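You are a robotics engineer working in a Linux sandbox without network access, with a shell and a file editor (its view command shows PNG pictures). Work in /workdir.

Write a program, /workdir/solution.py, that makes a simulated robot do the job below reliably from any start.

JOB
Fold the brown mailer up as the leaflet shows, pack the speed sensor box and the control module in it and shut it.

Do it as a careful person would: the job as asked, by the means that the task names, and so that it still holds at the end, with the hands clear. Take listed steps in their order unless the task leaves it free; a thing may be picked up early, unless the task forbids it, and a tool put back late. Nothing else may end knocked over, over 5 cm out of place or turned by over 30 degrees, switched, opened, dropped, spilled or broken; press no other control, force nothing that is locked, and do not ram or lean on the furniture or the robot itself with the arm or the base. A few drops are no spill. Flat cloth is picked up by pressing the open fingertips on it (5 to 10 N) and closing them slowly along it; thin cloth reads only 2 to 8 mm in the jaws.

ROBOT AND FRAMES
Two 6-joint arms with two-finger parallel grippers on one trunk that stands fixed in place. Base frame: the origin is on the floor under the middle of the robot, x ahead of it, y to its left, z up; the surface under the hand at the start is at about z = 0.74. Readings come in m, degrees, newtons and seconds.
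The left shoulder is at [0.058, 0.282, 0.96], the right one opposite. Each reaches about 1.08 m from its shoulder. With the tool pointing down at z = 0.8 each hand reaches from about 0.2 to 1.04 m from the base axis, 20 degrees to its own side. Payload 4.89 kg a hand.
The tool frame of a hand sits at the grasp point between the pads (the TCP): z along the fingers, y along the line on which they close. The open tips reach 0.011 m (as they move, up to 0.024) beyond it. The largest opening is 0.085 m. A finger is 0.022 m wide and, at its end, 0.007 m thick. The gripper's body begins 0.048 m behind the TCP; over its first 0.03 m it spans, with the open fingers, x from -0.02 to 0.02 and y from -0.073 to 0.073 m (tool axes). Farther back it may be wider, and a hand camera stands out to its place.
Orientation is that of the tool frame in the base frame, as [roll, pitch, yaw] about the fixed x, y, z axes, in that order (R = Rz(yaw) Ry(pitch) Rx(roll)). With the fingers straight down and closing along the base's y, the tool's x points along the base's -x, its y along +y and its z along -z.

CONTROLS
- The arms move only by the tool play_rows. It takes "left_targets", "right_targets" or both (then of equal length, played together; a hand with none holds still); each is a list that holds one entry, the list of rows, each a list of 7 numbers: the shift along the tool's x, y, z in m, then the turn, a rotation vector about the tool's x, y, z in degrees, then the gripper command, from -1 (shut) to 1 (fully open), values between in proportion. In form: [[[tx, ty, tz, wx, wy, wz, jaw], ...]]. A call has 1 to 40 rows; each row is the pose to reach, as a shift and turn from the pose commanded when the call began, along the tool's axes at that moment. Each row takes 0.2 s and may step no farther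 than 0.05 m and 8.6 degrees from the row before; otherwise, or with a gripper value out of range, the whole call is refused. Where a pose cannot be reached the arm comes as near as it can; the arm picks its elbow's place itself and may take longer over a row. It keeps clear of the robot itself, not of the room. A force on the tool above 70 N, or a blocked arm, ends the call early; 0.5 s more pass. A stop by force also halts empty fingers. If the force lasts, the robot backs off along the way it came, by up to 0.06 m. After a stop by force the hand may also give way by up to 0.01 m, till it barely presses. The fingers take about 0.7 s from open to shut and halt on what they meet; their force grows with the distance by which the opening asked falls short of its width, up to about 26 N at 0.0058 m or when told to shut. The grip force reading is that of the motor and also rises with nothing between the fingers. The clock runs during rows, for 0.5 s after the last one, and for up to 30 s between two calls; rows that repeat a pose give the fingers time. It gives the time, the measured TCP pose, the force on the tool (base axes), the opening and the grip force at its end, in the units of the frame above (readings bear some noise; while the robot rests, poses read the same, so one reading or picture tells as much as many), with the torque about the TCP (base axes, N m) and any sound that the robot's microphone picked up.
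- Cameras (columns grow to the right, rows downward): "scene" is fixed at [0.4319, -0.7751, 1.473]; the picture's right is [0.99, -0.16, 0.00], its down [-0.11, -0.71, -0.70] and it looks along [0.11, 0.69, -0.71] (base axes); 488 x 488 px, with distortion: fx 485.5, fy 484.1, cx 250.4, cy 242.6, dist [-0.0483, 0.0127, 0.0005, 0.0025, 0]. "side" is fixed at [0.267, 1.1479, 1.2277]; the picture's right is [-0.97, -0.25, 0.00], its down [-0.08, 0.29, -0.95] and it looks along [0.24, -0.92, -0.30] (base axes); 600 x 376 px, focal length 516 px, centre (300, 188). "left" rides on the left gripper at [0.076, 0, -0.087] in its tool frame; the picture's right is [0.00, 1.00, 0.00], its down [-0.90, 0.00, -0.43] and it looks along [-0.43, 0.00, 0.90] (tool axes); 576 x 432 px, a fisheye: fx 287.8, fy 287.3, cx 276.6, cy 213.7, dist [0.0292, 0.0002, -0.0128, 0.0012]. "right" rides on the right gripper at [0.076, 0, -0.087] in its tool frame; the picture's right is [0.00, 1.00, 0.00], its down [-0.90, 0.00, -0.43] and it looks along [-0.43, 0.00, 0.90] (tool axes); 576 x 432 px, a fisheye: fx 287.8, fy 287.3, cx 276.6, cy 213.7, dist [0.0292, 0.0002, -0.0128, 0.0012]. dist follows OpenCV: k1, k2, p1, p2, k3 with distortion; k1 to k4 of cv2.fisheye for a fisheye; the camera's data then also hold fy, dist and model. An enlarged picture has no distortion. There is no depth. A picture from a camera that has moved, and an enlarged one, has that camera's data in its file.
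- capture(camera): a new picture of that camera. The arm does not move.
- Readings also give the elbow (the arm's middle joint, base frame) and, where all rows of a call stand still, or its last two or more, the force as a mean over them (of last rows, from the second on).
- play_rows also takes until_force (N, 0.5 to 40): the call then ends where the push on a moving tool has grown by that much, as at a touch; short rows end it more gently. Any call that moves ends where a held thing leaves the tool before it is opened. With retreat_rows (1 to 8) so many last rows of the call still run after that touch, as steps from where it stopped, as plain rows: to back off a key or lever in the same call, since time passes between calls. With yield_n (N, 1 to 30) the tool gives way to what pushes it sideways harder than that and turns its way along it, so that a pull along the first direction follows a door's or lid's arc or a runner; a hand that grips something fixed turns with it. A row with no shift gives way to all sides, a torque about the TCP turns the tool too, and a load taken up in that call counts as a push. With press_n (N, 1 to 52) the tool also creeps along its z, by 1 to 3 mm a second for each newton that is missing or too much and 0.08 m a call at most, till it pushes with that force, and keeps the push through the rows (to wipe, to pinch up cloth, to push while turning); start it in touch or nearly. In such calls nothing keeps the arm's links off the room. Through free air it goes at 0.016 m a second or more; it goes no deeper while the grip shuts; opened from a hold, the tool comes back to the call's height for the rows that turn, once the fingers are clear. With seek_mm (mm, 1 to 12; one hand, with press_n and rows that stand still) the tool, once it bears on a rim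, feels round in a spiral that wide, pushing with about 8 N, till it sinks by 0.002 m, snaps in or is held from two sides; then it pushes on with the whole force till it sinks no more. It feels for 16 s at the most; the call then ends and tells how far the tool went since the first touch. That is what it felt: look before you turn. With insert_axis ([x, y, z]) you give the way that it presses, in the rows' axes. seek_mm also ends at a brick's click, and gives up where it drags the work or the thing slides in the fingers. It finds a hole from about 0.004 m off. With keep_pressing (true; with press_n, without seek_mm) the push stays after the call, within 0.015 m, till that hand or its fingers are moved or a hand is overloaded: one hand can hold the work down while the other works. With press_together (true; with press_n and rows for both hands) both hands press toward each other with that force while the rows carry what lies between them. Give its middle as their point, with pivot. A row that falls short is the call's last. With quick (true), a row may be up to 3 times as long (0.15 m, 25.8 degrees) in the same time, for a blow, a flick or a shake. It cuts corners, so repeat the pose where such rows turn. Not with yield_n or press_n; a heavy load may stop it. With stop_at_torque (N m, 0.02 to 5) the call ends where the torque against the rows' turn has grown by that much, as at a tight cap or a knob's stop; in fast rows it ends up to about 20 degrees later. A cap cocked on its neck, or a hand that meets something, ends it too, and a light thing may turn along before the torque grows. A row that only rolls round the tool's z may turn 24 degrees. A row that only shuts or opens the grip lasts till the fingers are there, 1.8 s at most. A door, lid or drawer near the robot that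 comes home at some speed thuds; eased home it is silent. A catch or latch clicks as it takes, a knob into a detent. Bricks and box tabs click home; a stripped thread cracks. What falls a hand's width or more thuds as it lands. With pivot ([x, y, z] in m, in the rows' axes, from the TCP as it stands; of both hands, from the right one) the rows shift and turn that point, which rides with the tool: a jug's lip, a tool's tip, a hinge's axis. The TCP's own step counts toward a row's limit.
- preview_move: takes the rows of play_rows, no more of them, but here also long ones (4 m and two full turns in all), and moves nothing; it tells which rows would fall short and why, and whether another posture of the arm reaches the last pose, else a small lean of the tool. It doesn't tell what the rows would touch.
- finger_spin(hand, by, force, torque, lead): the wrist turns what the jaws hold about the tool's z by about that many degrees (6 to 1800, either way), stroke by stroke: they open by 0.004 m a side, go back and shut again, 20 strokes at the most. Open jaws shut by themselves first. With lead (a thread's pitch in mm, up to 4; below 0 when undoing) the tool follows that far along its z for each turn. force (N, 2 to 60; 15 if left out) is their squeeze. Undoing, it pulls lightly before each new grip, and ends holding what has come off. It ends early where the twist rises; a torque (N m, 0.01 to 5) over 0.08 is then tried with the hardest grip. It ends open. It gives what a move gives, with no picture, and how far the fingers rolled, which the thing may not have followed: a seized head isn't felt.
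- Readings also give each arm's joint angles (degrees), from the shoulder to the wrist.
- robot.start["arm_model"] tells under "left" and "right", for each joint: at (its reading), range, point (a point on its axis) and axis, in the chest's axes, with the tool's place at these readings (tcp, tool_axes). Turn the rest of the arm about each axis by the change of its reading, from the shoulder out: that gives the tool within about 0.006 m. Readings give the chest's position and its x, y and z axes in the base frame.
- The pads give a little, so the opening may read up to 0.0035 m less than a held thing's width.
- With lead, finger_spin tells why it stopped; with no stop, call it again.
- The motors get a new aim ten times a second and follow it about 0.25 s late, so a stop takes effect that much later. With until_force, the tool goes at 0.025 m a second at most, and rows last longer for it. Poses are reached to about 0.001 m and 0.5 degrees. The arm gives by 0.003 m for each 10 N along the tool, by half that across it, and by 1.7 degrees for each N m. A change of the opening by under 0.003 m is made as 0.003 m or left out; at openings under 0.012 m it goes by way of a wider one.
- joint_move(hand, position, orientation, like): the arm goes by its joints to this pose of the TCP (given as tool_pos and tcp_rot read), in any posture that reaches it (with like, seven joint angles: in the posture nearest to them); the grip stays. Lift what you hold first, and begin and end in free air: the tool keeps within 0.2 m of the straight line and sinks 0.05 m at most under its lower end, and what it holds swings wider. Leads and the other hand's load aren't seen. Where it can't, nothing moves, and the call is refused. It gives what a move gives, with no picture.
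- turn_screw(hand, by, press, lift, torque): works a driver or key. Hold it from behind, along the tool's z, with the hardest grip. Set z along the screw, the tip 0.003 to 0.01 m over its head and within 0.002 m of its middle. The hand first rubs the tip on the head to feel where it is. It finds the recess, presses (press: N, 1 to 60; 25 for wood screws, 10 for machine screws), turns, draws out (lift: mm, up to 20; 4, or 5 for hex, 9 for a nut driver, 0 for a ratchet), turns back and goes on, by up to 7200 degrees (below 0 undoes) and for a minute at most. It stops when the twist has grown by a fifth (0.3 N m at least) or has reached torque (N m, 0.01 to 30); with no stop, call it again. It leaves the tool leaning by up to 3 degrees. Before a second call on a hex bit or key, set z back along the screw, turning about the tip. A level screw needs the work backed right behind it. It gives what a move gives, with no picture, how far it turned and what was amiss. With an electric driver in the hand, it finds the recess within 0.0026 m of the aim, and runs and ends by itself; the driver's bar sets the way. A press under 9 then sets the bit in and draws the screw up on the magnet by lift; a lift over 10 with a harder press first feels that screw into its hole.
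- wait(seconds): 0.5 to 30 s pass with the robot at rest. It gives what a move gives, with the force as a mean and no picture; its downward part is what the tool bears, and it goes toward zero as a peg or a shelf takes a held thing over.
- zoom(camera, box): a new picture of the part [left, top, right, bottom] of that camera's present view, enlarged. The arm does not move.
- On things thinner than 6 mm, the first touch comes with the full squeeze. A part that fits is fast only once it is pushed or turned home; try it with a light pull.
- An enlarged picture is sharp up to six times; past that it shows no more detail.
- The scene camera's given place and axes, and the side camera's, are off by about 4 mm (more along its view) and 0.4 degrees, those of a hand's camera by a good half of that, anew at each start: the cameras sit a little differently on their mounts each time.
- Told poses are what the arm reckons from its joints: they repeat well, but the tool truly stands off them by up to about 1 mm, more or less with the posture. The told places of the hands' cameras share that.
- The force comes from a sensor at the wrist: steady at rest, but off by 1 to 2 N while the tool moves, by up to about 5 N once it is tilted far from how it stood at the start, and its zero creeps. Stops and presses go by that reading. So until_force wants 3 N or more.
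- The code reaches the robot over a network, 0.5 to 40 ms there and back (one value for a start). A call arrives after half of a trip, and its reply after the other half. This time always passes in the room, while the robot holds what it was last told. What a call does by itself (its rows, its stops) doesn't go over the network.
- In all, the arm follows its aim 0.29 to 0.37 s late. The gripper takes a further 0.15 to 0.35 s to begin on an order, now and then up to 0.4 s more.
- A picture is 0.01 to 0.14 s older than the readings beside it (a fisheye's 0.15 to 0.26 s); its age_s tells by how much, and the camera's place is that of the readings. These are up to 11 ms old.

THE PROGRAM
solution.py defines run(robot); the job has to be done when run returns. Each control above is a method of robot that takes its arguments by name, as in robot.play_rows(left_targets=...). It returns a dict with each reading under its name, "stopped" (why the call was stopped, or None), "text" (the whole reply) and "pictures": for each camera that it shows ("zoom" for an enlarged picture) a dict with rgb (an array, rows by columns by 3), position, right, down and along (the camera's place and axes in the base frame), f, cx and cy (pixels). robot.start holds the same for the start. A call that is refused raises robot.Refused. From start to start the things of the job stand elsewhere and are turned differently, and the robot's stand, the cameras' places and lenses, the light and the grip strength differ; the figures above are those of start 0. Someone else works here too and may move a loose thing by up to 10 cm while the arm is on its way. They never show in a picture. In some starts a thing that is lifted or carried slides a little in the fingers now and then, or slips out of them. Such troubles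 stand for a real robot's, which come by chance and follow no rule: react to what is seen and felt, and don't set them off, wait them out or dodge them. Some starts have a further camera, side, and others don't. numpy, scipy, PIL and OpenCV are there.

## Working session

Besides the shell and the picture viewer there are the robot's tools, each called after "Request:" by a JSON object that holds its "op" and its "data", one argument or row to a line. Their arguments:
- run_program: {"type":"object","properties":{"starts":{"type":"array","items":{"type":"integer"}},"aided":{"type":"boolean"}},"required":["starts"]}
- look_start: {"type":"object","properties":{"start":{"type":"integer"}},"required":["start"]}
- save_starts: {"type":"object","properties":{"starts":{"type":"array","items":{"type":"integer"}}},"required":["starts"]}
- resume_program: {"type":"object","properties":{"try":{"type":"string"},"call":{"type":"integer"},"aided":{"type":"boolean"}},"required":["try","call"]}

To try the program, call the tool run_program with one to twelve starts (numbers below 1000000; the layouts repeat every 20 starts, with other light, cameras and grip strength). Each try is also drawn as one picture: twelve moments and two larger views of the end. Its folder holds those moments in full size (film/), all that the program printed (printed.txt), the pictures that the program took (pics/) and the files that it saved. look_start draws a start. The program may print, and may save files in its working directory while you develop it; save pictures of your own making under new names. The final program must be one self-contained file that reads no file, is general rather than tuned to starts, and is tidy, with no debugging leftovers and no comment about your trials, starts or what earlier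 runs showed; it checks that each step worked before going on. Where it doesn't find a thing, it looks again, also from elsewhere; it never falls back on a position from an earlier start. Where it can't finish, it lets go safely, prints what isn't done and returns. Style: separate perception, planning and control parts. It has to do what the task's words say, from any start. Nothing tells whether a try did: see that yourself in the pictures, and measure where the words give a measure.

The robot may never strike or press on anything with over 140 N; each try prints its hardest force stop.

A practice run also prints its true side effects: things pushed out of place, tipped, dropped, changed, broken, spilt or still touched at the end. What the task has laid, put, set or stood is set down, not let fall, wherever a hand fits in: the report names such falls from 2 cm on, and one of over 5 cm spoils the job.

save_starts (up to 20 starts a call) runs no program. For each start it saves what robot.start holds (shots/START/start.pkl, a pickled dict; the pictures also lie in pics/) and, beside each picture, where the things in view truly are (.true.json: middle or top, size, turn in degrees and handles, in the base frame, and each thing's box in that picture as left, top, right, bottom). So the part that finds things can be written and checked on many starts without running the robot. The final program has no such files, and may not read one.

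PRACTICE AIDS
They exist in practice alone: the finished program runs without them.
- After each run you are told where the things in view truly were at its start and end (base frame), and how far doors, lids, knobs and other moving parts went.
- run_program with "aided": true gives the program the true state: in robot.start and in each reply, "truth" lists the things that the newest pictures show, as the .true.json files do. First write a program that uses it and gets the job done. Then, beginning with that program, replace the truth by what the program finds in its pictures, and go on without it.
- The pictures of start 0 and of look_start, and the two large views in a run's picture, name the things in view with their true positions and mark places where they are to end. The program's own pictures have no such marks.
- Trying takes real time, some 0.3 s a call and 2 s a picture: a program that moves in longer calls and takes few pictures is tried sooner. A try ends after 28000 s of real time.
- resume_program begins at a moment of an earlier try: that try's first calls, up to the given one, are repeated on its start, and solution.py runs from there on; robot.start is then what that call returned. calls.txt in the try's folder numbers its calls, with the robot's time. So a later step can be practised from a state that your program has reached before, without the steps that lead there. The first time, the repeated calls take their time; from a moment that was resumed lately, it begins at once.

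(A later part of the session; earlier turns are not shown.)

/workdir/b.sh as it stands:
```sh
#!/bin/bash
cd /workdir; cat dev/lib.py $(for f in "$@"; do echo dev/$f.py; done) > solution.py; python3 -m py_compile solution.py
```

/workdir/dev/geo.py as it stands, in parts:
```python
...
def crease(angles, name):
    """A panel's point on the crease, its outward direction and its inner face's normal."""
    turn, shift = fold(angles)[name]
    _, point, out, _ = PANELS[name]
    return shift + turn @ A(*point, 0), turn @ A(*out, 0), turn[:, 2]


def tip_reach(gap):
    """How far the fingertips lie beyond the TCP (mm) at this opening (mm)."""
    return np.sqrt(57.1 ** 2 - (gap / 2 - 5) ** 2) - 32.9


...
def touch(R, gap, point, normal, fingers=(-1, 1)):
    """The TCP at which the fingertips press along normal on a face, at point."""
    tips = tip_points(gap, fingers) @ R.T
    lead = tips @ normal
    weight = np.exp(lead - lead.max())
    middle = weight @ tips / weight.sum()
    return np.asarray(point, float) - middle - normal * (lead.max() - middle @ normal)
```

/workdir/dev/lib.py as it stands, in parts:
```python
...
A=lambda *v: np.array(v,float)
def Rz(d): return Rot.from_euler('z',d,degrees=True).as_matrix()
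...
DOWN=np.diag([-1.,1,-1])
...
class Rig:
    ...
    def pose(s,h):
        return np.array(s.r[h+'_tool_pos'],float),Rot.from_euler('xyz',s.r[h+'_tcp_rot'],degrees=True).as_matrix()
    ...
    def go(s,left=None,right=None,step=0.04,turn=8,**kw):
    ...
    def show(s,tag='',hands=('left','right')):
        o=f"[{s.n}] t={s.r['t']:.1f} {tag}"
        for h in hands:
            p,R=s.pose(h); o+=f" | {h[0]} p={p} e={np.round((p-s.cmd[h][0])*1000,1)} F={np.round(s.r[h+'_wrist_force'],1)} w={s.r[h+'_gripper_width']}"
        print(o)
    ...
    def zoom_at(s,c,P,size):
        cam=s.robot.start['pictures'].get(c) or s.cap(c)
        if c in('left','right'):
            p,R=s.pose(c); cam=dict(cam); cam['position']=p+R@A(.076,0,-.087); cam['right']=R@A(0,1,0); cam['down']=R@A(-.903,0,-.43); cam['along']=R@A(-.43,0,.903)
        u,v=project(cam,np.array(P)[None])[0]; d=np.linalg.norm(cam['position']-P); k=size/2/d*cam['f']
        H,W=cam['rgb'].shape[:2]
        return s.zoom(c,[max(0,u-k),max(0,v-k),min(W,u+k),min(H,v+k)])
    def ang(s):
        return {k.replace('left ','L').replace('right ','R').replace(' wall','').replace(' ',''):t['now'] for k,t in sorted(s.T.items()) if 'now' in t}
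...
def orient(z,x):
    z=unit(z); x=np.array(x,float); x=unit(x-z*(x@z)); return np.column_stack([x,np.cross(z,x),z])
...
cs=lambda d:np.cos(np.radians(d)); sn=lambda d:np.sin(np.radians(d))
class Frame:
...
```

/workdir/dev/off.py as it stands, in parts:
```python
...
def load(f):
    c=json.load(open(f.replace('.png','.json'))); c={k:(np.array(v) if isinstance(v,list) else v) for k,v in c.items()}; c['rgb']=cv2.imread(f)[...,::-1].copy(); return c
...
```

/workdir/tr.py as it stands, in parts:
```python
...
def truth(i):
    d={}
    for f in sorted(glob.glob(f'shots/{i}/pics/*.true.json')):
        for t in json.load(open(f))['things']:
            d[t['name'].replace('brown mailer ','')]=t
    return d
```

```bash
cd /workdir; cat dev/geo.py; cat dev/chk.py; cat dev/e2.py; cat dev/off.py; cat tr.py; cat mont.py
```

```text
MM = 1e-3
CARD = 3.0
TIP_ROUND = 4.5


def mirrored(half):
    return half + [(-u, v) for u, v in reversed(half)]


def panel_table():
    """name: (parent, point on the crease, outward direction, outline), flat, in mm."""
    corner = [(52.5 + 20 * cs(a), 245 + 20 * sn(a)) for a in range(0, 91, 15)]
    notch = [(11 * cs(a), -111 + 11 * sn(a)) for a in range(0, 90, 30)]
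    table = {
        'base': (None, (0, 0), (0, 1), mirrored([(88, -51.5), (88, 51.5)])),
        'front': ('base', (0, -51.5), (0, -1), mirrored([(85, -51.5), (85, -111)] + notch)),
        'back': ('base', (0, 51.5), (0, 1), mirrored([(85, 51.5), (85, 111.3)])),
        'lid': ('back', (0, 111.3), (0, 1), mirrored([(77, 111.3), (77, 211.3)])),
        'tuck': ('lid', (0, 211.3), (0, 1), mirrored([(72.5, 211.3)] + corner)),
    }
    ear = [(85, 54.5), (128, 54.5), (132, 58), (132, 93), (107, 108), (85, 109.5)]
    wing = [(77, 115), (88, 117.5), (98, 124), (108, 133), (118, 144), (128, 157), (128, 187), (77, 205)]
    for tag, s in (('R', 1), ('L', -1)):
        def side(points, flip=1):
            return [(s * u, flip * v) for u, v in points]
        table.update({
            tag + 'outer': ('base', (s * 88, 0), (s, 0), side([(88, -52.7), (148.3, -52.7), (148.3, 52.7), (88, 52.7)])),
            tag + 'top': (tag + 'outer', (s * 148.3, 0), (s, 0), side([(148.3, -49), (155, -49), (155, 49), (148.3, 49)])),
            tag + 'inner': (tag + 'top', (s * 155, 0), (s, 0), side([(155, -49), (213, -45.7), (213, 45.7), (155, 49)])),
            tag + 'frontear': ('front', (s * 85, -51.5), (s, 0), side(ear, -1)),
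            tag + 'backear': ('back', (s * 85, 51.5), (s, 0), side(ear)),
            tag + 'wing': ('lid', (s * 77, 111.3), (s, 0), side(wing)),
        })
    return table


PANELS = panel_table()


def fold(angles):
    """For each panel, the turn and shift that take its flat points (mid-card) to where they are."""
    placed = {}
    for name, (parent, point, out, _) in PANELS.items():
        if parent is None:
            placed[name] = (np.eye(3), A(0, 0, CARD / 2))
            continue
        turn, shift = placed[parent]
        own = Rax((out[1], -out[0], 0), angles.get(name, 0.0))
        pivot = A(*point, 0)
        placed[name] = (turn @ own, shift + turn @ (pivot - own @ pivot))
    return placed


def crease(angles, name):
    """A panel's point on the crease, its outward direction and its inner face's normal."""
    turn, shift = fold(angles)[name]
    _, point, out, _ = PANELS[name]
    return shift + turn @ A(*point, 0), turn @ A(*out, 0), turn[:, 2]


def tip_reach(gap):
    """How far the fingertips lie beyond the TCP (mm) at this opening (mm)."""
    return np.sqrt(57.1 ** 2 - (gap / 2 - 5) ** 2) - 32.9


def tip_points(gap, fingers=(-1, 1)):
    """Outline of the fingers' ends in the tool frame (mm)."""
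    end, points = tip_reach(gap), []
    for f in fingers:
        for s in (-1, 1):
            for a in range(0, 91, 15):
                x, z = 11 - TIP_ROUND * (1 - cs(a)), end - TIP_ROUND * (1 - sn(a))
                points += [(s * x, f * (gap / 2 + t), z) for t in (0, 7)]
            points += [(s * 7, f * (gap / 2 + 11), end - 6), (s * 7, f * (gap / 2 + 12.5), end - 10)]
    return np.array(points)


def touch(R, gap, point, normal, fingers=(-1, 1)):
    """The TCP at which the fingertips press along normal on a face, at point."""
    tips = tip_points(gap, fingers) @ R.T
    lead = tips @ normal
    weight = np.exp(lead - lead.max())
    middle = weight @ tips / weight.sum()
    return np.asarray(point, float) - middle - normal * (lead.max() - middle @ normal)
"""offline clearance checker; all in mm, blank frame"""
import sys; sys.path.insert(0,'/workdir/dev')
from lib import *
exec(open('/workdir/dev/geo.py').read())
import pickle, functools
from scipy.spatial import cKDTree
def boxpts(c,h,R=np.eye(3),st=3.):
    ax=[np.linspace(-a,a,max(2,int(2*a/st)+2)) for a in h]; G=np.stack(np.meshgrid(*ax,indexing='ij'),-1).reshape(-1,3)
    G=G[(np.abs(np.abs(G)-np.array(h))<1e-6).any(1)]; return G@R.T+c
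def link(a,b,hx,hw):
    d=A(0,b[0]-a[0],b[1]-a[1]); L=np.linalg.norm(d); d/=L
    return boxpts(A(0,(a[0]+b[0])/2,(a[1]+b[1])/2),(hx,hw,L/2+hw*.7),np.column_stack([A(1,0,0),np.cross(d,A(1,0,0)),d]))
@functools.lru_cache(None)
def hand(g):
    e=tip_reach(g); h=g/2; P={}
    pad=boxpts(A(0,h+3.5,e-18.75),(11,3.5,18.75),st=2); q=np.stack([np.abs(pad[:,0])-6.5,pad[:,2]-(e-4.5)],1); pad=pad[~((q>0).all(1)&(np.linalg.norm(q,axis=1)>4.5))]
    pb=(np.interp(g,[0,46,85],[56.5,64,66]),np.interp(g,[0,46,85],[-63,-74,-88]))
    f={'pad':pad,'fback':boxpts(A(0,h+9.75,e-22),(7,2.75,15),st=2),'knuckle':np.vstack([link((h+7,e-43),(h+25.5,e-48.5),14.5,6)]),
       'coupler':np.vstack([link((h+25.5,e-48.5),pb,16,6.5),link(pb,(30,-82),6,6)]),'link':link((h+7,e-45),(12.7,-76),18,6)}
    for k,v in f.items(): P[k+'+']=v; P[k+'-']=v*A(1,-1,1)
    P['palm']=np.vstack([boxpts(A(0,0,-58),(15,24,10)),boxpts(A(0,0,-86),(15,42,18))])
    P['body']=np.array([(39*cs(a),39*sn(a),z) for a in range(0,360,6) for z in range(-200,-102,4)]+[(r*cs(a),r*sn(a),-103) for a in range(0,360,10) for r in(20,28,34)])
    P['cam']=np.vstack([boxpts(A(82,0,-99),(13.5,13,13.5),Ry(-25)),boxpts(A(56,0,-114),(20,5,4),Ry(-27))])
    P['block']=boxpts(A(-42,0,-102),(12,20,19))
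    names=np.concatenate([[k]*len(v) for k,v in P.items()]); return np.vstack(list(P.values())),names
AM=pickle.load(open('/workdir/shots/0/start.pkl','rb'))['arm_model']; J=[0,1,3,4,5,6]
def fk(h,q):
    m=AM[h]; R=np.eye(3); t=A(0,0,.96); pts=[];axs=[];Ts=[]
    for j,a in zip(J,q):
        p=np.array(m['point'][j]); ax=np.array(m['axis'][j]); pts.append(R@p+t); axs.append(R@ax)
        Q=Rax(ax,a-m['at'][j]); t=t+R@(p-Q@p); R=R@Q
    return R@np.array(m['tcp'])+t,R@np.array(m['tool_axes']).T,np.array(pts),np.array(axs)
def ik(h,p,R,q):
    q=np.array(q,float)
    for i in range(100):
        c,Q,P,X=fk(h,q); e=np.r_[p-c,Rot.from_matrix(R@Q.T).as_rotvec()*.3]
        if np.linalg.norm(e)<1e-4: break
        Jm=np.vstack([np.cross(X,c-P).T,X.T*.3]); d=np.linalg.solve(Jm.T@Jm+1e-4*np.eye(6),Jm.T@e); q+=np.degrees(d)*min(1,.2/np.abs(d).max())
    return q,np.linalg.norm(e)
def q0(h): return np.array(AM[h]['at'])[J]
def caps(h,q):
    c,Q,P,X=fk(h,q); w=c-.242*Q[:,2]; ax=X[1]*(1 if h=='left' else -1); ax=unit(P[0]-P[1])
    return {'upper':(P[1],P[2]-ax*.131,.058),'elbow':(P[2]-ax*.15,P[2]+ax*.02,.06),'fore':(P[2],P[3],.045),'w1':(P[3]+ax*.02,P[4],.045),
            'w2':(P[4]+unit(P[4]-w)*.02,w,.042),'w3':(w-Q[:,2]*.02,w+Q[:,2]*.06,.042)}
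def segpts(a,b,n=12): return a+(b-a)*np.linspace(0,1,n)[:,None]
def polysd(poly,P):
    a=np.array(poly,float); b=np.roll(a,-1,0); d=b-a; r=P[:,None]-a; t=np.clip((r*d).sum(-1)/(d*d).sum(-1),0,1); dist=np.linalg.norm(r-t[...,None]*d,axis=-1).min(1)
    c=((a[:,1]>P[:,None,1])!=(b[:,1]>P[:,None,1]))&(P[:,None,0]<a[:,0]+(P[:,None,1]-a[:,1])*d[:,0]/np.where(d[:,1]==0,1e-9,d[:,1]))
    return np.where(c.sum(1)%2==1,-dist,dist)
def check(steps,x0=.40,edge=None,y0=0,lim=6,yaw=-90,leaf=.45,tag=''):
    """steps: list of (left pose|None, right pose|None, angles); pose=(p mm,R,gap) in blank frame"""
    edge=x0-.085 if edge is None else edge
    M=Frame([x0,y0,.74],yaw); Q={h:q0(h) for h in AM}; worst={}; jr={h:[] for h in AM}
    def rec(k,d,i):
        if k not in worst or d<worst[k][0]: worst[k]=(d,i)
    for i,(l,r,ang) in enumerate(steps):
        F=fold(ang); C={};W={}
        for h,s in(('left',l),('right',r)):
            if s is None: continue
            p,R,g=s; pts,nm=hand(int(round(g))); X=pts@R.T+p; W[h]=(X,nm)
            Q[h],e=ik(h,M(*(p*MM)),M.R@R,Q[h]); jr[h].append(Q[h].copy())
            if e>1e-3: rec(h+' IK',-e*1000,i)
            C[h]=caps(h,Q[h]); B=X*MM@M.R.T+M.o
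            on=B[:,0]>edge
            if on.any(): k=np.where(on,X[:,2],1e9).argmin(); rec(f'{h[0]}.{nm[k]}|table',X[k,2],i)
            d=np.hypot(np.maximum(B[:,0]-.17,0),np.maximum(B[:,2]-.8,0))*1000; k=d.argmin(); rec(f'{h[0]}.{nm[k]}|beam',d[k]-20,i)
            ld=lambda B:np.where(B[:,2]<1.02,((edge+leaf-B[:,0])*.808+(B[:,2]-.74)*.589)*1000,1e3)
            d=ld(B); k=d.argmin(); rec(f'{h[0]}.{nm[k]}|leaflet',d[k]-10,i)
            for n,(a,b,rad) in C[h].items():
                S=segpts(a,b); rec(f'{h[0]}.{n}|table',(S[:,2].min()-.74-rad)*1000-10,i); rec(f'{h[0]}.{n}|leaflet',ld(S).min()-rad*1000-10,i)
                if n!='upper': rec(f'{h[0]}.{n}|beam',(np.hypot(np.maximum(S[:,0]-.17,0),np.maximum(S[:,2]-.8,0)).min()-rad)*1000-20,i)
            for n,(T,t) in F.items():
                L=(X-t)@T; near=np.abs(L[:,2])<lim+2
                if near.any():
                    sd=polysd(PANELS[n][3],L[near,:2]); dz=np.abs(L[near,2])-1.5
                    d=np.where((sd<0)&(dz<0),np.maximum(sd,dz),np.hypot(np.maximum(sd,0),np.maximum(dz,0)))
                    for part in set(nm[near][d<lim]): rec(f'{h[0]}.{part}|{n}',d[nm[near]==part].min(),i)
                for m,(a,b,rad) in C[h].items():
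                    L=((segpts(a,b)-M.o)@M.R/MM-t)@T; rec(f'{h[0]}.{m}|{n}',np.hypot(np.maximum(polysd(PANELS[n][3],L[:,:2]),0),L[:,2]).min()-rad*1000,i)
        if len(W)==2:
            d,k=cKDTree(W['left'][0]).query(W['right'][0],distance_upper_bound=40); j=d.argmin()
            if d[j]<40: rec(f"l.{W['left'][1][k[j]]}|r.{W['right'][1][j]}",d[j]-20,i)
            for n,(a,b,ra) in C['left'].items():
                for m,(c,d,rb) in C['right'].items(): rec(f'l.{n}|r.{m}',(np.linalg.norm(segpts(a,b)[:,None]-segpts(c,d),axis=-1).min()-ra-rb)*1000-25,i)
            for h,o in(('left','right'),('right','left')):
                B=W[o][0][::7]*MM@M.R.T+M.o
                for n,(a,b,ra) in C[h].items(): rec(f'{h[0]}.{n}|{o[0]}.hand',(np.linalg.norm(segpts(a,b)[:,None]-B,axis=-1).min()-ra)*1000-25,i)
    print(tag,'x0',x0,' '.join(f'{k}:{d:.0f}@{i}' for k,(d,i) in sorted(worst.items()) if d<lim))
    for h in AM:
        if jr[h]:
            a=np.array(jr[h]); rg=np.array(AM[h]['range'])[J]; bad=(a.min(0)<rg[:,0]+6)|(a.max(0)>rg[:,1]-6)
            if bad.any() or np.abs(a[:,4]).min()<15 or np.abs(np.diff(a,axis=0)).max(initial=0)>40: print('   joints',h,a.min(0).round(),a.max(0).round())
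def draw(steps,out,views=((1,2,0),(0,2,1),(0,1,2))):
    rows=[]
    for l,r,ang in steps:
        ims=[]
        for a,b,c in views:
            im=np.full((340,500,3),255,np.uint8); pr=lambda X:np.c_[250+X[:,a]-(50 if a==1 else 0),(320 if b==2 else 220)-X[:,b]].astype(np.int32)
            for s,col in((l,(200,80,0)),(r,(0,0,200))):
                if s is None: continue
                X=pr(hand(int(round(s[2])))[0]@s[1].T+s[0]); X=X[(X[:,0]>=0)&(X[:,0]<500)&(X[:,1]>=0)&(X[:,1]<340)]; im[X[:,1],X[:,0]]=col
            for n,(T,t) in fold(ang).items(): cv2.polylines(im,[pr(np.c_[np.array(PANELS[n][3]),np.zeros(len(PANELS[n][3]))]@T.T+t)],True,(0,130,0),1)
            ims.append(im)
        rows.append(np.hstack(ims))
    cv2.imwrite(out,np.vstack(rows))
def run(robot):
    g=Rig(robot)
    M=Frame([.510,.0108,.74],-92.3)
    RL=orient(M.d(sn(45),0,-cs(45)),M.d(1,0,0)); w=.05
    g.go(left=[(M(-.1,0,.2),Rz(90)@DOWN,w)],right=[(M(.05,-.15,.15),Rz(90)@DOWN,0.)])
    g.go(left=[(tcp_for(M(-.04,.01,.06),RL,w),RL,w),(tcp_for(M(-.04,.01,.008),RL,w),RL,w)])
    g.go(left=[(tcp_for(M(-.04,.01,-.014),RL,w),)],step=.004);g.show()
    L=.0595
    def trial(name,t0,w,yl,u,pre,k):
        def P(v,z,t):
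            R=orient(M.d(0,sn(t),-cs(t)),M.d(1,0,0)); return (M(u,v,z)-R@A(0,yl,ext(w)),R,w)
        g.go(right=[P(-.125,.05,t0),P(-.12,.006,t0)]+[(None,)]*3); g.go(right=[P(-.12,-.001,t0)],step=.002); g.show(name,['right'])
        z0=-.001+(g.pose('right')[0]-g.cmd['right'][0])[2]-.0003
        g.go(right=[P(-.111,z0,t0),P(-.111+pre,z0,t0)],step=.002); g.show(name,['right'])
        pa=0
        for a in(5,10,15,20,30,40):
            g.go(right=[P(-.0515-(L-pre)*cs(b),z0+L*sn(b),t0-k*b) for b in np.arange(pa+1,a+1,1)],step=.003); pa=a
            g.zoom_at('right',M(u,-.0515-L*cs(a),L*sn(a)),.09)
            F=M.R.T@g.r['right_wrist_force']; th=g.ang().get('front')
            print(' ',a,th,np.round(F,1),'rad',round(-F[1]*cs(th)+F[2]*sn(th),1),'tan',round(-F[1]*sn(th)-F[2]*cs(th),1))
            if th<1 and a>5: break
        g.go(right=[P(-.125,.06,t0)],step=.005)
        return th>1
    trial('pad',4,.085,.0425,.03,.006,0) or trial('back',-2,0.,-.007,.03,.007,0)
    g.zoom_at('right',M(0,-.1,0),.1);print(g.ang().get('front'))
import sys; sys.path.insert(0,'/workdir/dev')
from lib import *
import json
def load(f):
    c=json.load(open(f.replace('.png','.json'))); c={k:(np.array(v) if isinstance(v,list) else v) for k,v in c.items()}; c['rgb']=cv2.imread(f)[...,::-1].copy(); return c
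def ortho(c,org,eu,ev,ur,vr,res):
    u=np.arange(ur[0],ur[1],res); v=np.arange(vr[1],vr[0],-res)
    U,V=np.meshgrid(u,v); P=org+U[...,None]*eu+V[...,None]*ev
    px=project(c,P).astype(np.float32)
    return cv2.remap(c['rgb'],px[...,0],px[...,1],cv2.INTER_CUBIC)[...,::-1].copy()
def grid(im,ur,vr,res,st=0.01):
    o=im.copy()
    for k in range(int(np.ceil(ur[0]/st)),int(ur[1]/st)+1):
        x=int(round((k*st-ur[0])/res)); cv2.line(o,(x,0),(x,im.shape[0]),(255,0,0) if k%5 else (0,0,255),1)
        if k%2==0: cv2.putText(im,str(int(round(k*st*1000))),(x-10,12),0,0.4,(0,255,255),1);cv2.putText(o,str(int(round(k*st*1000))),(x-10,12),0,0.4,(0,255,255),1)
    for k in range(int(np.ceil(vr[0]/st)),int(vr[1]/st)+1):
        y=int(round((vr[1]-k*st)/res)); cv2.line(o,(0,y),(im.shape[1],y),(255,0,0) if k%5 else (0,0,255),1)
        if k%2==0: cv2.putText(im,str(int(round(k*st*1000))),(0,y+4),0,0.4,(0,255,255),1);cv2.putText(o,str(int(round(k*st*1000))),(0,y+4),0,0.4,(0,255,255),1)
    return cv2.addWeighted(im,.8,o,.2,0)
import json,glob
def truth(i):
    d={}
    for f in sorted(glob.glob(f'shots/{i}/pics/*.true.json')):
        for t in json.load(open(f))['things']:
            d[t['name'].replace('brown mailer ','')]=t
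    return d
import sys,cv2,numpy as np
def mont(files,out,cols=3,w=None):
    ims=[cv2.imread(f) if isinstance(f,str) else f for f in files]
    if w: ims=[cv2.resize(i,(w,int(i.shape[0]*w/i.shape[1])),interpolation=cv2.INTER_AREA if w<i.shape[1] else cv2.INTER_CUBIC) for i in ims]
    H=max(i.shape[0] for i in ims);W=max(i.shape[1] for i in ims)
    rows=(len(ims)+cols-1)//cols
    M=np.zeros((rows*H,cols*W,3),np.uint8)
    for k,i in enumerate(ims):
        M[k//cols*H:k//cols*H+i.shape[0],k%cols*W:k%cols*W+i.shape[1]]=i
        if isinstance(files[k],str): cv2.putText(M,files[k].split('/')[-1][:-4],(k%cols*W+3,k//cols*H+14),0,0.5,(0,255,255),1)
    cv2.imwrite(out,M)
if __name__=='__main__':
    mont(sys.argv[4:],sys.argv[1],int(sys.argv[2]),int(sys.argv[3]) or None)
```

```bash
cd /workdir; ls start0/pics v; ls runs/014_start0; python3 -c "
from tr import truth
t=truth(0)
for k,v in t.items(): print(k,{a:b for a,b in v.items() if a not in('name','box')})
"
```

```text
start0/pics:
000_left.json
000_left.png
000_right.json
000_right.png
000_scene.json
000_scene.png
000_side.json
000_side.png

v:
a.png
b.png
scene0.png
scene1.png
calls.txt
film
film.png
pics
printed.txt
solution.py
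brown mailer {'centre': [0.51, 0.011, 0.741], 'size': [0.176, 0.103, 0.003], 'yaw': -92.0, 'tilt': 0, 'foot_top_z': [0.74, 0.743]}
speed sensor box {'centre': [0.476, 0.281, 0.749], 'size': [0.1, 0.046, 0.018], 'yaw': -130.0, 'tilt': 0, 'foot_top_z': [0.74, 0.758]}
inside {'top': [0.514, 0.01, 0.743], 'size': [0.132, 0.076], 'yaw': -92.0}
control module {'centre': [0.516, -0.385, 0.749], 'size': [0.089, 0.05, 0.018], 'yaw': 117.0, 'tilt': 0, 'foot_top_z': [0.74, 0.758]}
left inner wall {'centre': [0.517, 0.195, 0.741], 'handles': [[0.518, 0.217, 0.741]], 'moves': 'turns', 'axis': [1.0, -0.04, 0.0], 'pivot': [0.516, 0.166, 0.741], 'now': -0.0, 'shut_open': [90.0, 0.0]}
left wall top {'centre': [0.516, 0.162, 0.741], 'moves': 'turns', 'axis': [1.0, -0.04, 0.0], 'pivot': [0.516, 0.159, 0.741], 'now': -0.0, 'shut_open': [90.0, 0.0]}
left back ear {'centre': [0.594, 0.115, 0.741], 'handles': [[0.591, 0.132, 0.741]], 'moves': 'turns', 'axis': [1.0, -0.04, 0.0], 'pivot': [0.595, 0.092, 0.741], 'now': 0.0, 'shut_open': [90.0, 0.0]}
left outer wall {'centre': [0.515, 0.129, 0.741], 'moves': 'turns', 'axis': [1.0, -0.04, 0.0], 'pivot': [0.513, 0.099, 0.741], 'now': -0.0, 'shut_open': [90.0, 0.0]}
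left lid wing {'centre': [0.675, 0.103, 0.741], 'handles': [[0.686, 0.123, 0.741]], 'moves': 'turns', 'axis': [1.0, -0.04, 0.0], 'pivot': [0.673, 0.081, 0.741], 'now': 0.0, 'shut_open': [90.0, 0.0]}
left front ear {'centre': [0.434, 0.121, 0.741], 'handles': [[0.439, 0.138, 0.741]], 'moves': 'turns', 'axis': [1.0, -0.04, 0.0], 'pivot': [0.431, 0.099, 0.741], 'now': -0.0, 'shut_open': [90.0, 0.0]}
right inner wall {'centre': [0.502, -0.174, 0.741], 'handles': [[0.501, -0.195, 0.741]], 'moves': 'turns', 'axis': [-1.0, 0.04, 0.0], 'pivot': [0.503, -0.144, 0.741], 'now': -0.0, 'shut_open': [90.0, 0.0]}
back wall {'centre': [0.591, 0.007, 0.741], 'moves': 'turns', 'axis': [-0.04, -1.0, 0.0], 'pivot': [0.561, 0.008, 0.741], 'now': -0.0, 'shut_open': [90.0, 0.0]}
lid {'centre': [0.671, 0.004, 0.741], 'moves': 'turns', 'axis': [-0.04, -1.0, 0.0], 'pivot': [0.621, 0.006, 0.741], 'now': -0.0, 'shut_open': [90.0, 0.0]}
right wall top {'centre': [0.504, -0.141, 0.741], 'moves': 'turns', 'axis': [-1.0, 0.04, 0.0], 'pivot': [0.504, -0.138, 0.741], 'now': -0.0, 'shut_open': [90.0, 0.0]}
tuck flap {'centre': [0.747, 0.001, 0.741], 'handles': [[0.766, 0.0, 0.741]], 'moves': 'turns', 'axis': [-0.04, -1.0, 0.0], 'pivot': [0.721, 0.002, 0.741], 'now': -0.0, 'shut_open': [90.0, 0.0]}
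right back ear {'centre': [0.585, -0.1, 0.741], 'handles': [[0.581, -0.117, 0.741]], 'moves': 'turns', 'axis': [-1.0, 0.04, 0.0], 'pivot': [0.588, -0.078, 0.741], 'now': 0.0, 'shut_open': [90.0, 0.0]}
```

View /workdir/start0/pics/000_scene.png

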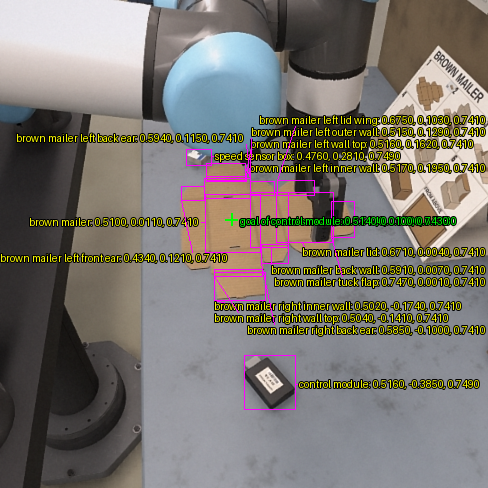

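```bash
cd /workdir; cat runs/013_start0/solution.py | sed -n '/^def run/,$p'; cat runs/013_start0/printed.txt | tail -30; tail -5 runs/013_start0/calls.txt | cut -c1-200; head -3 runs/013_start0/calls.txt | cut -c1-300; echo; sed -n '/^def run/,$p' runs/012_start0/solution.py; tail -3 runs/012_start0/calls.txt | cut -c1-200
```

```text
def run(robot):
    g=Rig(robot)
    M=Frame([.510,.0108,.74],-92.3)
    w=.085;R=DOWN
    g.go(left=[(tcp_for(M(0,.02,.1),R,w),R,w),(tcp_for(M(0,.02,.01),R,w),R,w)],right=[(A(.3,-.35,.9),DOWN,0.)])
    g.go(left=[(tcp_for(M(0,.02,.0),R,w),)],step=.003);g.show('',['left'])
    M=Frame([.395,.0108,.74],-92.3)
    g.go(left=[(tcp_for(M(0,.02,.0),R,w),)],step=.01);g.show('',['left'])
    g.go(left=[(tcp_for(M(0,.02,.05),R,w),)])
    g.zoom_at('scene',M(0,-.05,.02),.25); print(g.T['brown mailer']['centre'])
    M=tframe(g)
    RL=orient(M.d(sn(50),0,-cs(50)),M.d(1,0,0)); w=.0
    g.go(left=[(M(0,0,.15),Rz(90)@DOWN,0.)]); g.go(left=[(tcp_for(M(-.03,-.025,.06),RL,w),RL,w),(tcp_for(M(-.03,-.025,.008),RL,w),RL,w)])
    g.go(left=[(tcp_for(M(-.03,-.025,-.012),RL,w),)],step=.003);g.show()
    u=.03; L=.0595
    def P(v,z,t=25):
        R=orient(M.d(0,sn(t),-cs(t)),M.d(1,0,0))
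        return (M(u,v,z)-R@A(0,-.0125,ext(0)-.016),R,0.)
    g.go(right=[P(-.14,.08),P(-.13,.03)]);g.go(right=[P(-.125,.0),P(-.112,0)],step=.005); g.show()
    def rd(a):
        g.zoom_at('right',M(u,-.0515-L*cs(a),L*sn(a)),.06)
        F=M.R.T@g.r['right_wrist_force']; th=g.ang().get('front')
        print(a,th,np.round(F,1),'tan',round(-F[1]*sn(th)-F[2]*cs(th),1))
    pa=0
    for a in(10,20,30,45,60,40,20,60,90,70,50,30):
        g.go(right=[P(-.0515-L*cs(b),L*sn(b),25) for b in np.linspace(pa,a,int(abs(a-pa)/4)+2)[1:]]); pa=a; rd(a)
    g.go(right=[P(-.13,.04),P(-.14,.1)]); rd(60)
    robot.wait(seconds=10); rd(60)
    robot.wait(seconds=30); rd(60)
    g.zoom_at('side',M(0,-.05,.02),.3)
[2] t=4.5  | l p=[0.5301 0.0104 0.7533] e=[0.1 0.4 3.1] F=[-1.4  0.8  7.9] w=0.0857
[3] t=7.5  | l p=[0.4158 0.0102 0.7533] e=[0.8 0.2 3.1] F=[ 2.5 -0.6  7.2] w=0.0857
[0.411, 0.009, 0.741]
[8] t=16.1  | l p=[0.3864 0.0582 0.7653] e=[-0.4  0.4 13.5] F=[-5.1  0.4 42.9] w=0.0 | r p=[ 0.2998 -0.3501  0.8999] e=[-0.2 -0.1 -0.1] F=[0.3 0.  0.3] w=0.0
[10] t=22.2  | l p=[0.3865 0.0582 0.7653] e=[-0.3  0.4 13.5] F=[-4.7  0.2 42.7] w=0.0 | r p=[ 0.2838 -0.019   0.7421] e=[ 0.  -0.2  0.1] F=[-1.3  0.7 -0.6] w=0.0
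10 8.8 [-2.6 -4.8 -3. ] tan 3.7
20 17.8 [-0.6 -5.9 -3.5] tan 5.1
30 28.6 [-1.  -8.6 -2. ] tan 5.9
45 44.0 [ 0.9 -6.3 -0.5] tan 4.7
60 58.8 [-0.3 -7.5 -2.3] tan 7.6
40 41.0 [-0.7 -1.1 -0.3] tan 1.0
20 27.1 [-1.1 -0.7  0.1] tan 0.2
60 58.7 [ 0.3 -7.4 -2.1] tan 7.4
90 73.4 [  3.5 -14.2  -1.7] tan 14.1
70 57.8 [-0.1 -1.8 -1.2] tan 2.2
50 35.9 [-0.6 -0.8 -0.2] tan 0.6
30 35.7 [-1.  -0.4 -0.1] tan 0.3
60 35.7 [-0.2 -0.9 -1.3] tan 1.6
60 35.7 [-0.2 -0.9 -1.3] tan 1.6
60 35.7 [-0.2 -0.9 -1.3] tan 1.6
37 55.0 s wait
38 55.0 s zoom
39 85.5 s wait
40 85.6 s zoom
41 85.6 s zoom
1 3.1 s play_rows
2 4.5 s play_rows
3 7.5 s play_rows

def run(robot):
    g=Rig(robot)
    M=Frame([.510,.0108,.74],-92.3)
    RL=orient(M.d(sn(35),0,-cs(35)),M.d(-1,0,0)); w=.06
    g.go(left=[(tcp_for(M(-.11,.0,.06),RL,w),RL,w),(tcp_for(M(-.11,.0,.008),RL,w),RL,w)],right=[(M(.06,0,.15),DOWN,0.)])
    g.go(left=[(tcp_for(M(-.11,.0,-.014),RL,w),)],step=.004);g.show()
    for name,R,w in[('flat shut',DOWN,0.),('flat open',DOWN,.085),('xedge',orient(M.d(-sn(25),0,-cs(25)),M.d(-1,0,0)),0.),('yedge',orient(M.d(-sn(25),0,-cs(25)),M.d(0,-1,0)),0.)]:
        u=.1
        g.go(right=[(tcp_for(M(u,0,.08),R,w),R,w),(tcp_for(M(u,0,.008),R,w),)]+[(None,)]*3)
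        g.go(right=[(tcp_for(M(u,0,0),R,w),)],step=.003); F0=M.R.T@g.r['right_wrist_force']
        g.go(right=[(tcp_for(M(u+.015,0,0),R,w),)],step=.003); F1=M.R.T@g.r['right_wrist_force']
        F2=M.R.T@robot.wait(seconds=2)['right_wrist_force']
        g.go(right=[(tcp_for(M(u-.015,0,0),R,w),)],step=.003); F3=M.R.T@g.r['right_wrist_force']
        g.go(right=[(tcp_for(M(u,0,.03),R,w),)]); F4=M.R.T@g.r['right_wrist_force']
        print(name,*[np.round(F-F4,1) for F in(F0,F1,F2,F3)])
    g.go(left=[(A(.5,.3,.95),)],right=[(M(.06,0,.15),DOWN,0.)])
    g.go(right=[(A(.28,-.02,.85),orient(A(sn(25),0,-cs(25)),A(-1,0,0)))])
    g.go(right=[(A(.28,-.02,.746),)],step=.01); print(g.r['text'][:500])
27 56.4 s play_rows
28 58.2 s play_rows
29 61.7 s play_rows
```

```bash
cd /workdir; cat > dev/x.py <<'EOF'


def W(M, pose):
    p, R, gap = pose
    return (M(*(np.asarray(p, float) * MM)), M.R @ R, gap * MM)
def way(M, poses): return [W(M, q) for q in poses]
UP = A(0, 0, 1)
def lifted(pose, dz): return (pose[0] + A(0, 0, dz), pose[1], pose[2])
def holdpose(u, v, R, gap=0, z=CARD):
    return (touch(R, gap, A(u, v, z), -UP), R, gap)
EOF
cat > dev/e6.py <<'EOF'
def run(robot):
    g=Rig(robot)
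    p=g.pose('left')[0]; g.go(left=[(p+A(0,0,.05),)])
    g.zoom_at('scene',A(.41,0,.74),.25)
    M=Frame([.411,.009,.74],g.T['brown mailer']['yaw']); print(g.T['brown mailer'])
    RL=orient(A(sn(45),0,-cs(45)),A(0,1,0)@np.eye(3))
    RL=orient(A(sn(45),0,-cs(45)),A(0,-1,0))
    RL=orient(A(sn(45),0,-cs(45)),A(1,0,0))
    H=holdpose(-30,30,RL)
    g.go(left=[(M(0,0,.15),Rz(90)@DOWN,0.)]); g.go(left=way(M,[lifted(H,50),lifted(H,5)]))
    g.go(left=way(M,[lifted(H,-10)]),step=.003);g.show()
    u=40; L=59.5; t=25; s=14
    R=orient(A(0,sn(t),-cs(t)),A(0,1,0))
    def P(a):
        c,o,n=crease({'front':a},'front'); c=c+A(u,0,0)
        if a<90-t: return (c+L*o-1.5*n-R@A(11,0,tip_reach(0)-s),R,0)
        return (touch(R,0,c+(L-s)*o-1.5*n,n),R,0)
    q=P(0)
    g.go(right=[(A(.3,-.2,.9),Rz(90)@DOWN,0.)]);g.go(right=[(A(.3,-.1,.9),Rz(179)@DOWN,0.)])
    g.go(right=way(M,[(q[0]+A(0,-20,70),R,0),(q[0]+A(0,-15,20),R,0)]));g.go(right=way(M,[(q[0]+A(0,-10,0),R,0),q]),step=.004); g.show()
    def rd(a):
        c,o,n=crease({'front':a},'front')
        g.zoom_at('right',M(*(c+A(u,0,0)+50*o)*MM),.08)
        F=M.R.T@g.r['right_wrist_force']; th=g.ang().get('front')
        print(a,th,np.round(F,1),'tan',round(-F[1]*sn(th)-F[2]*cs(th),1))
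    pa=0
    for a in(45,90,40,110,50,130,60,150,70,165,80,175,80):
        g.go(right=way(M,[P(b) for b in np.linspace(pa,a,int(abs(a-pa)/5)+2)[1:]])); pa=a; rd(a)
        if a>140: g.zoom_at('side',M(0,-.05,.02),.3)
    robot.wait(seconds=20); rd(80)
EOF
./b.sh geo x e6; python3 -c "
import pickle
s=pickle.load(open('shots/0/start.pkl','rb'))
for h in ('left','right'): print(h,s['arm_model'][h]['range'],s['arm_model'][h]['at'])"
```

```text
left [[-170.0, 170.0], [-95.0, 112.0], [0.0, 0.0], [2.0, 164.0], [-66.0, 273.0], [-170.0, 170.0], [-175.0, 175.0]] [0.91, 11.87, 0.0, 96.14, 107.97, 90.04, 0.95]
right [[-170.0, 170.0], [-95.0, 112.0], [0.0, 0.0], [2.0, 164.0], [-66.0, 273.0], [-170.0, 170.0], [-175.0, 175.0]] [-5.74, 2.49, 0.0, 97.67, 100.17, 90.01, -5.72]
```

Request:
{"op": "resume_program", "data": {
  "try": "013_start0",
  "call": 3,
  "aided": true
}}

```text
start 0: the program ran to its end; ended at 96 s after 58 calls; force stops 0; side effects: wj mailer is still touched; wj mailer front is still touched; picture: runs/015_start0/film.png
truly, at the start (base frame, m): brown mailer middle [0.51, 0.011, 0.741], turned -92.0 degrees; speed sensor box middle [0.476, 0.281, 0.749], turned -130.0 degrees; brown mailer inside top [0.514, 0.01, 0.743], turned -92.0 degrees; control module middle [0.516, -0.385, 0.749], turned 117.0 degrees; brown mailer left inner wall middle [0.517, 0.195, 0.741], turned to -0.0 degrees (shut 90.0, open 0.0); brown mailer left wall top middle [0.516, 0.162, 0.741], turned to -0.0 degrees (shut 90.0, open 0.0); brown mailer left back ear middle [0.594, 0.115, 0.741], turned to 0.0 degrees (shut 90.0, open 0.0); brown mailer left outer wall middle [0.515, 0.129, 0.741], turned to -0.0 degrees (shut 90.0, open 0.0);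 brown mailer left lid wing middle [0.675, 0.103, 0.741], turned to 0.0 degrees (shut 90.0, open 0.0); brown mailer left front ear middle [0.434, 0.121, 0.741], turned to -0.0 degrees (shut 90.0, open 0.0); brown mailer right inner wall middle [0.502, -0.174, 0.741], turned to -0.0 degrees (shut 90.0, open 0.0); brown mailer back wall middle [0.591, 0.007, 0.741], turned to -0.0 degrees (shut 90.0, open 0.0); brown mailer lid middle [0.671, 0.004, 0.741], turned to -0.0 degrees (shut 90.0, open 0.0); brown mailer right wall top middle [0.504, -0.141, 0.741], turned to -0.0 degrees (shut 90.0, open 0.0); brown mailer tuck flap middle [0.747, 0.001, 0.741], turned to -0.0 degrees (shut 90.0, open 0.0); brown mailer right back ear middle [0.585, -0.1, 0.741], turned to 0.0 degrees (shut 90.0, open 0.0)
truly, at the end (base frame, m): brown mailer middle [0.421, 0.006, 0.741], turned -84.0 degrees; speed sensor box middle [0.476, 0.281, 0.749], turned -130.0 degrees; brown mailer inside top [0.425, 0.007, 0.743], turned -84.0 degrees; control module middle [0.516, -0.385, 0.749], turned 117.0 degrees; brown mailer front wall middle [0.391, 0.003, 0.762], turned to 137.0 degrees (shut 90.0, open 0.0); brown mailer back wall middle [0.502, 0.015, 0.742], turned to 0.1 degrees (shut 90.0, open 0.0); brown mailer left outer wall middle [0.409, 0.124, 0.742], turned to 0.4 degrees (shut 90.0, open 0.0); brown mailer left back ear middle [0.489, 0.121, 0.742], turned to 0.4 degrees (shut 90.0, open 0.0); brown mailer left front ear middle [0.372, 0.106, 0.77], turned to -32.3 degrees (shut 90.0, open 0.0); brown mailer right front ear middle [0.393, -0.101, 0.77], turned to -32.3 degrees (shut 90.0, open 0.0); brown mailer left wall top middle [0.405, 0.157, 0.742], turned to 0.0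 degrees (shut 90.0, open 0.0); brown mailer lid middle [0.582, 0.023, 0.742], turned to -0.1 degrees (shut 90.0, open 0.0); brown mailer right outer wall middle [0.433, -0.112, 0.742], turned to 0.5 degrees (shut 90.0, open 0.0); brown mailer left lid wing middle [0.571, 0.121, 0.742], turned to 0.0 degrees (shut 90.0, open 0.0); brown mailer left inner wall middle [0.402, 0.19, 0.742], turned to -0.0 degrees (shut 90.0, open 0.0); brown mailer right back ear middle [0.512, -0.092, 0.742], turned to 0.1 degrees (shut 90.0, open 0.0)
truly, parts that move: brown mailer left inner wall turns from 90 (shut) to 0 (open) degrees: -0 at the start, -0 to -0 on the way, -0 at the end; brown mailer left wall top turns from 90 (shut) to 0 (open) degrees: -0 at the start, -0 to -0 on the way, 0 at the end; brown mailer left back ear turns from 90 (shut) to 0 (open) degrees: 0 at the start, 0 to 0.4 on the way, 0.4 at the end; brown mailer left outer wall turns from 90 (shut) to 0 (open) degrees: -0 at the start, -0 to 0.4 on the way, 0.4 at the end; brown mailer left lid wing turns from 90 (shut) to 0 (open) degrees: 0 at the start, 0 to 0 on the way, 0 at the end; brown mailer left front ear turns from 90 (shut) to 0 (open) degrees: -0 at the start, -67 to -0 on the way, -32.3 at the end; brown mailer right inner wall turns from 90 (shut) to 0 (open) degrees: -0 at the start, -0 to -0 on the way, 0 at the end; brown mailer back wall turns from 90 (shut) to 0 (open) degrees: -0 at the start, -0 to 0.1 on the way, 0.1 at the end
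{'name': 'brown mailer', 'centre': [0.411, 0.009, 0.741], 'size': [0.176, 0.103, 0.003], 'yaw': -91.0, 'tilt': 0, 'foot_top_z': [0.74, 0.743]}
[6] t=15.5  | l p=[0.4406 0.0482 0.7663] e=[-1.1  0.6 10.4] F=[-6.7  0.5 39.1] w=0.0 | r p=[ 0.2998 -0.3503  0.8999] e=[-0.4 -0.2  0.2] F=[-0.3  0.2  0.4] w=0.0
[10] t=25.9  | l p=[0.4408 0.0482 0.7663] e=[-0.9  0.6 10.4] F=[-6.3  0.6 38.8] w=0.0 | r p=[ 0.2844 -0.0291  0.7448] e=[-0.7 -0.3  0.4] F=[-4.1  1.1 -0.4] w=0.0
45 43.6 [ 0.8 -5.4 -1.8] tan 5.0
90 89.8 [-0.6 -4.8 -2.7] tan 4.8
40 43.8 [-0.9 -0.8 -0.3] tan 0.8
110 110.9 [ 0.3 -5.  -0.7] tan 4.4
50 55.1 [-0.7 -0.5 -0.2] tan 0.5
130 121.4 [  1.7 -12.6   8.6] tan 15.2
60 63.2 [-0.7 -0.6 -0.4] tan 0.7
150 139.9 [ -1.2 -12.    7. ] tan 13.1
70 138.6 [-1.2 -0.5 -0.3] tan 0.1
165 148.9 [  1.5 -18.6   9.9] tan 18.1
80 138.7 [-1.1 -0.3 -0.6] tan -0.2
175 158.0 [  1.3 -16.9  15.4] tan 20.6
80 138.5 [-0.9 -0.7 -0.3] tan 0.2
80 137.0 [-0.9 -0.7 -0.3] tan 0.3
```

```bash
cd /workdir; ls runs/015_start0/pics/*.png | tr '\n' ' '; python3 mont.py v/a.png 4 350 $(ls runs/015_start0/pics/*zoom*.png | tail -16)
```

```text
runs/015_start0/pics/006_scene.png runs/015_start0/pics/007_zoom.png runs/015_start0/pics/019_right.png runs/015_start0/pics/020_zoom.png runs/015_start0/pics/022_right.png runs/015_start0/pics/023_zoom.png runs/015_start0/pics/026_right.png runs/015_start0/pics/027_zoom.png runs/015_start0/pics/029_right.png runs/015_start0/pics/030_zoom.png runs/015_start0/pics/033_right.png runs/015_start0/pics/034_zoom.png runs/015_start0/pics/036_right.png runs/015_start0/pics/037_zoom.png runs/015_start0/pics/040_right.png runs/015_start0/pics/041_zoom.png runs/015_start0/pics/043_right.png runs/015_start0/pics/044_zoom.png runs/015_start0/pics/045_side.png runs/015_start0/pics/046_zoom.png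 runs/015_start0/pics/049_right.png runs/015_start0/pics/050_zoom.png runs/015_start0/pics/052_right.png runs/015_start0/pics/053_zoom.png runs/015_start0/pics/054_side.png runs/015_start0/pics/055_zoom.png runs/015_start0/pics/058_right.png runs/015_start0/pics/059_zoom.png runs/015_start0/pics/061_right.png runs/015_start0/pics/062_zoom.png runs/015_start0/pics/063_side.png runs/015_start0/pics/064_zoom.png runs/015_start0/pics/067_right.png runs/015_start0/pics/068_zoom.png runs/015_start0/pics/071_right.png runs/015_start0/pics/072_zoom.png 
```

View /workdir/v/a.png

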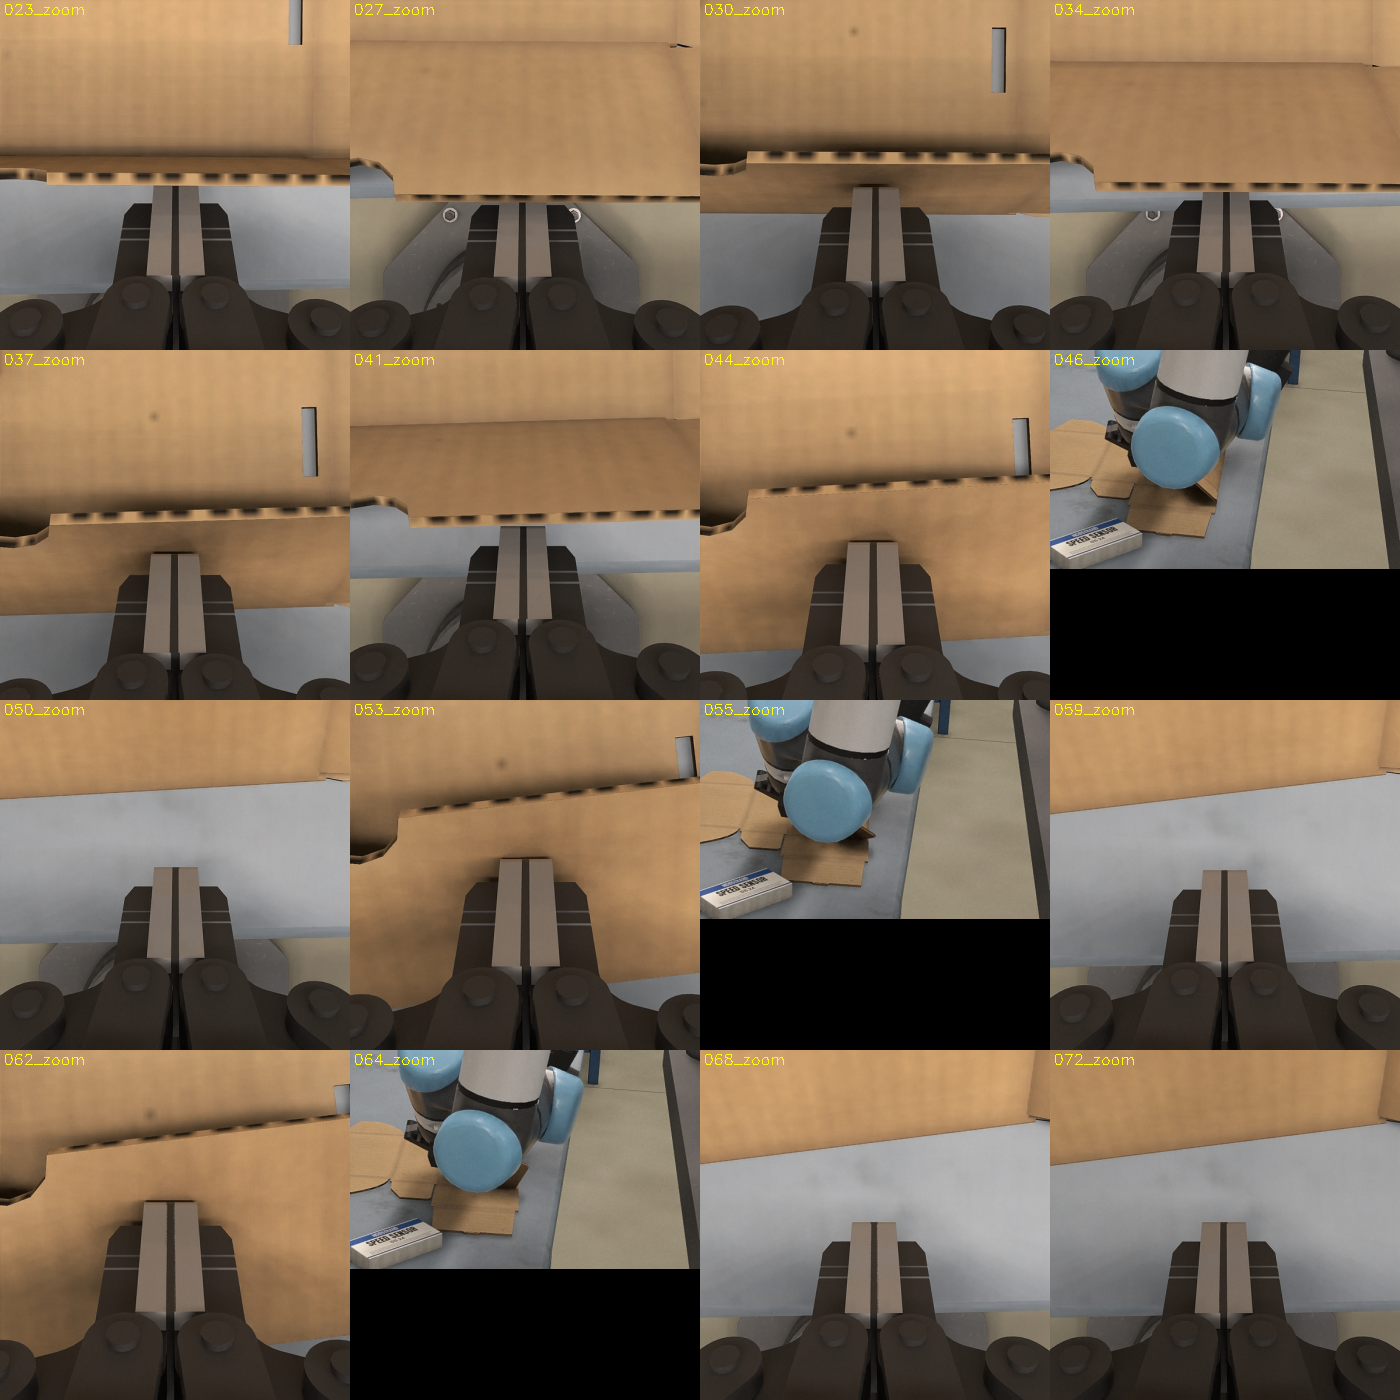

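```bash
cd /workdir; ls runs/015_start0/film; cat > dev/e7.py <<'EOF'
def run(robot):
    g=Rig(robot)
    M=Frame([.421,.006,.74],-84)
    p=g.pose('left')[0]; g.go(left=[(p+A(0,0,.03),),(p+A(0,.2,.2),)],right=[(g.pose('right')[0]+A(-.02,0,.1),)])
    g.go(right=[(A(.3,-.35,1.),Rz(90)@DOWN)])
    g.zoom_at('side',M(-.09,-.045,.02),.16);print(g.ang()); g.zoom_at('scene',M(.09,-.045,.02),.16);print(g.ang())
    R=orient(A(0,-sn(60),-cs(60)),A(0,0,1))
    g.go(left=[(M(-.16,-.05,.15),Rz(90)@DOWN,.085),(M(-.16,-.05,.05),R,.085)])
    g.zoom_at('left',M(-.09,-.045,.01),.12);print(g.ang())
EOF
./b.sh geo x e7; tail -1 runs/015_start0/calls.txt
```

```text
00_0s.png
01_8s.png
02_9s.png
03_22s.png
04_29s.png
05_34s.png
06_41s.png
07_49s.png
08_57s.png
09_76s.png
10_96s.png
11_96s.png
61 96.3 s zoom
```

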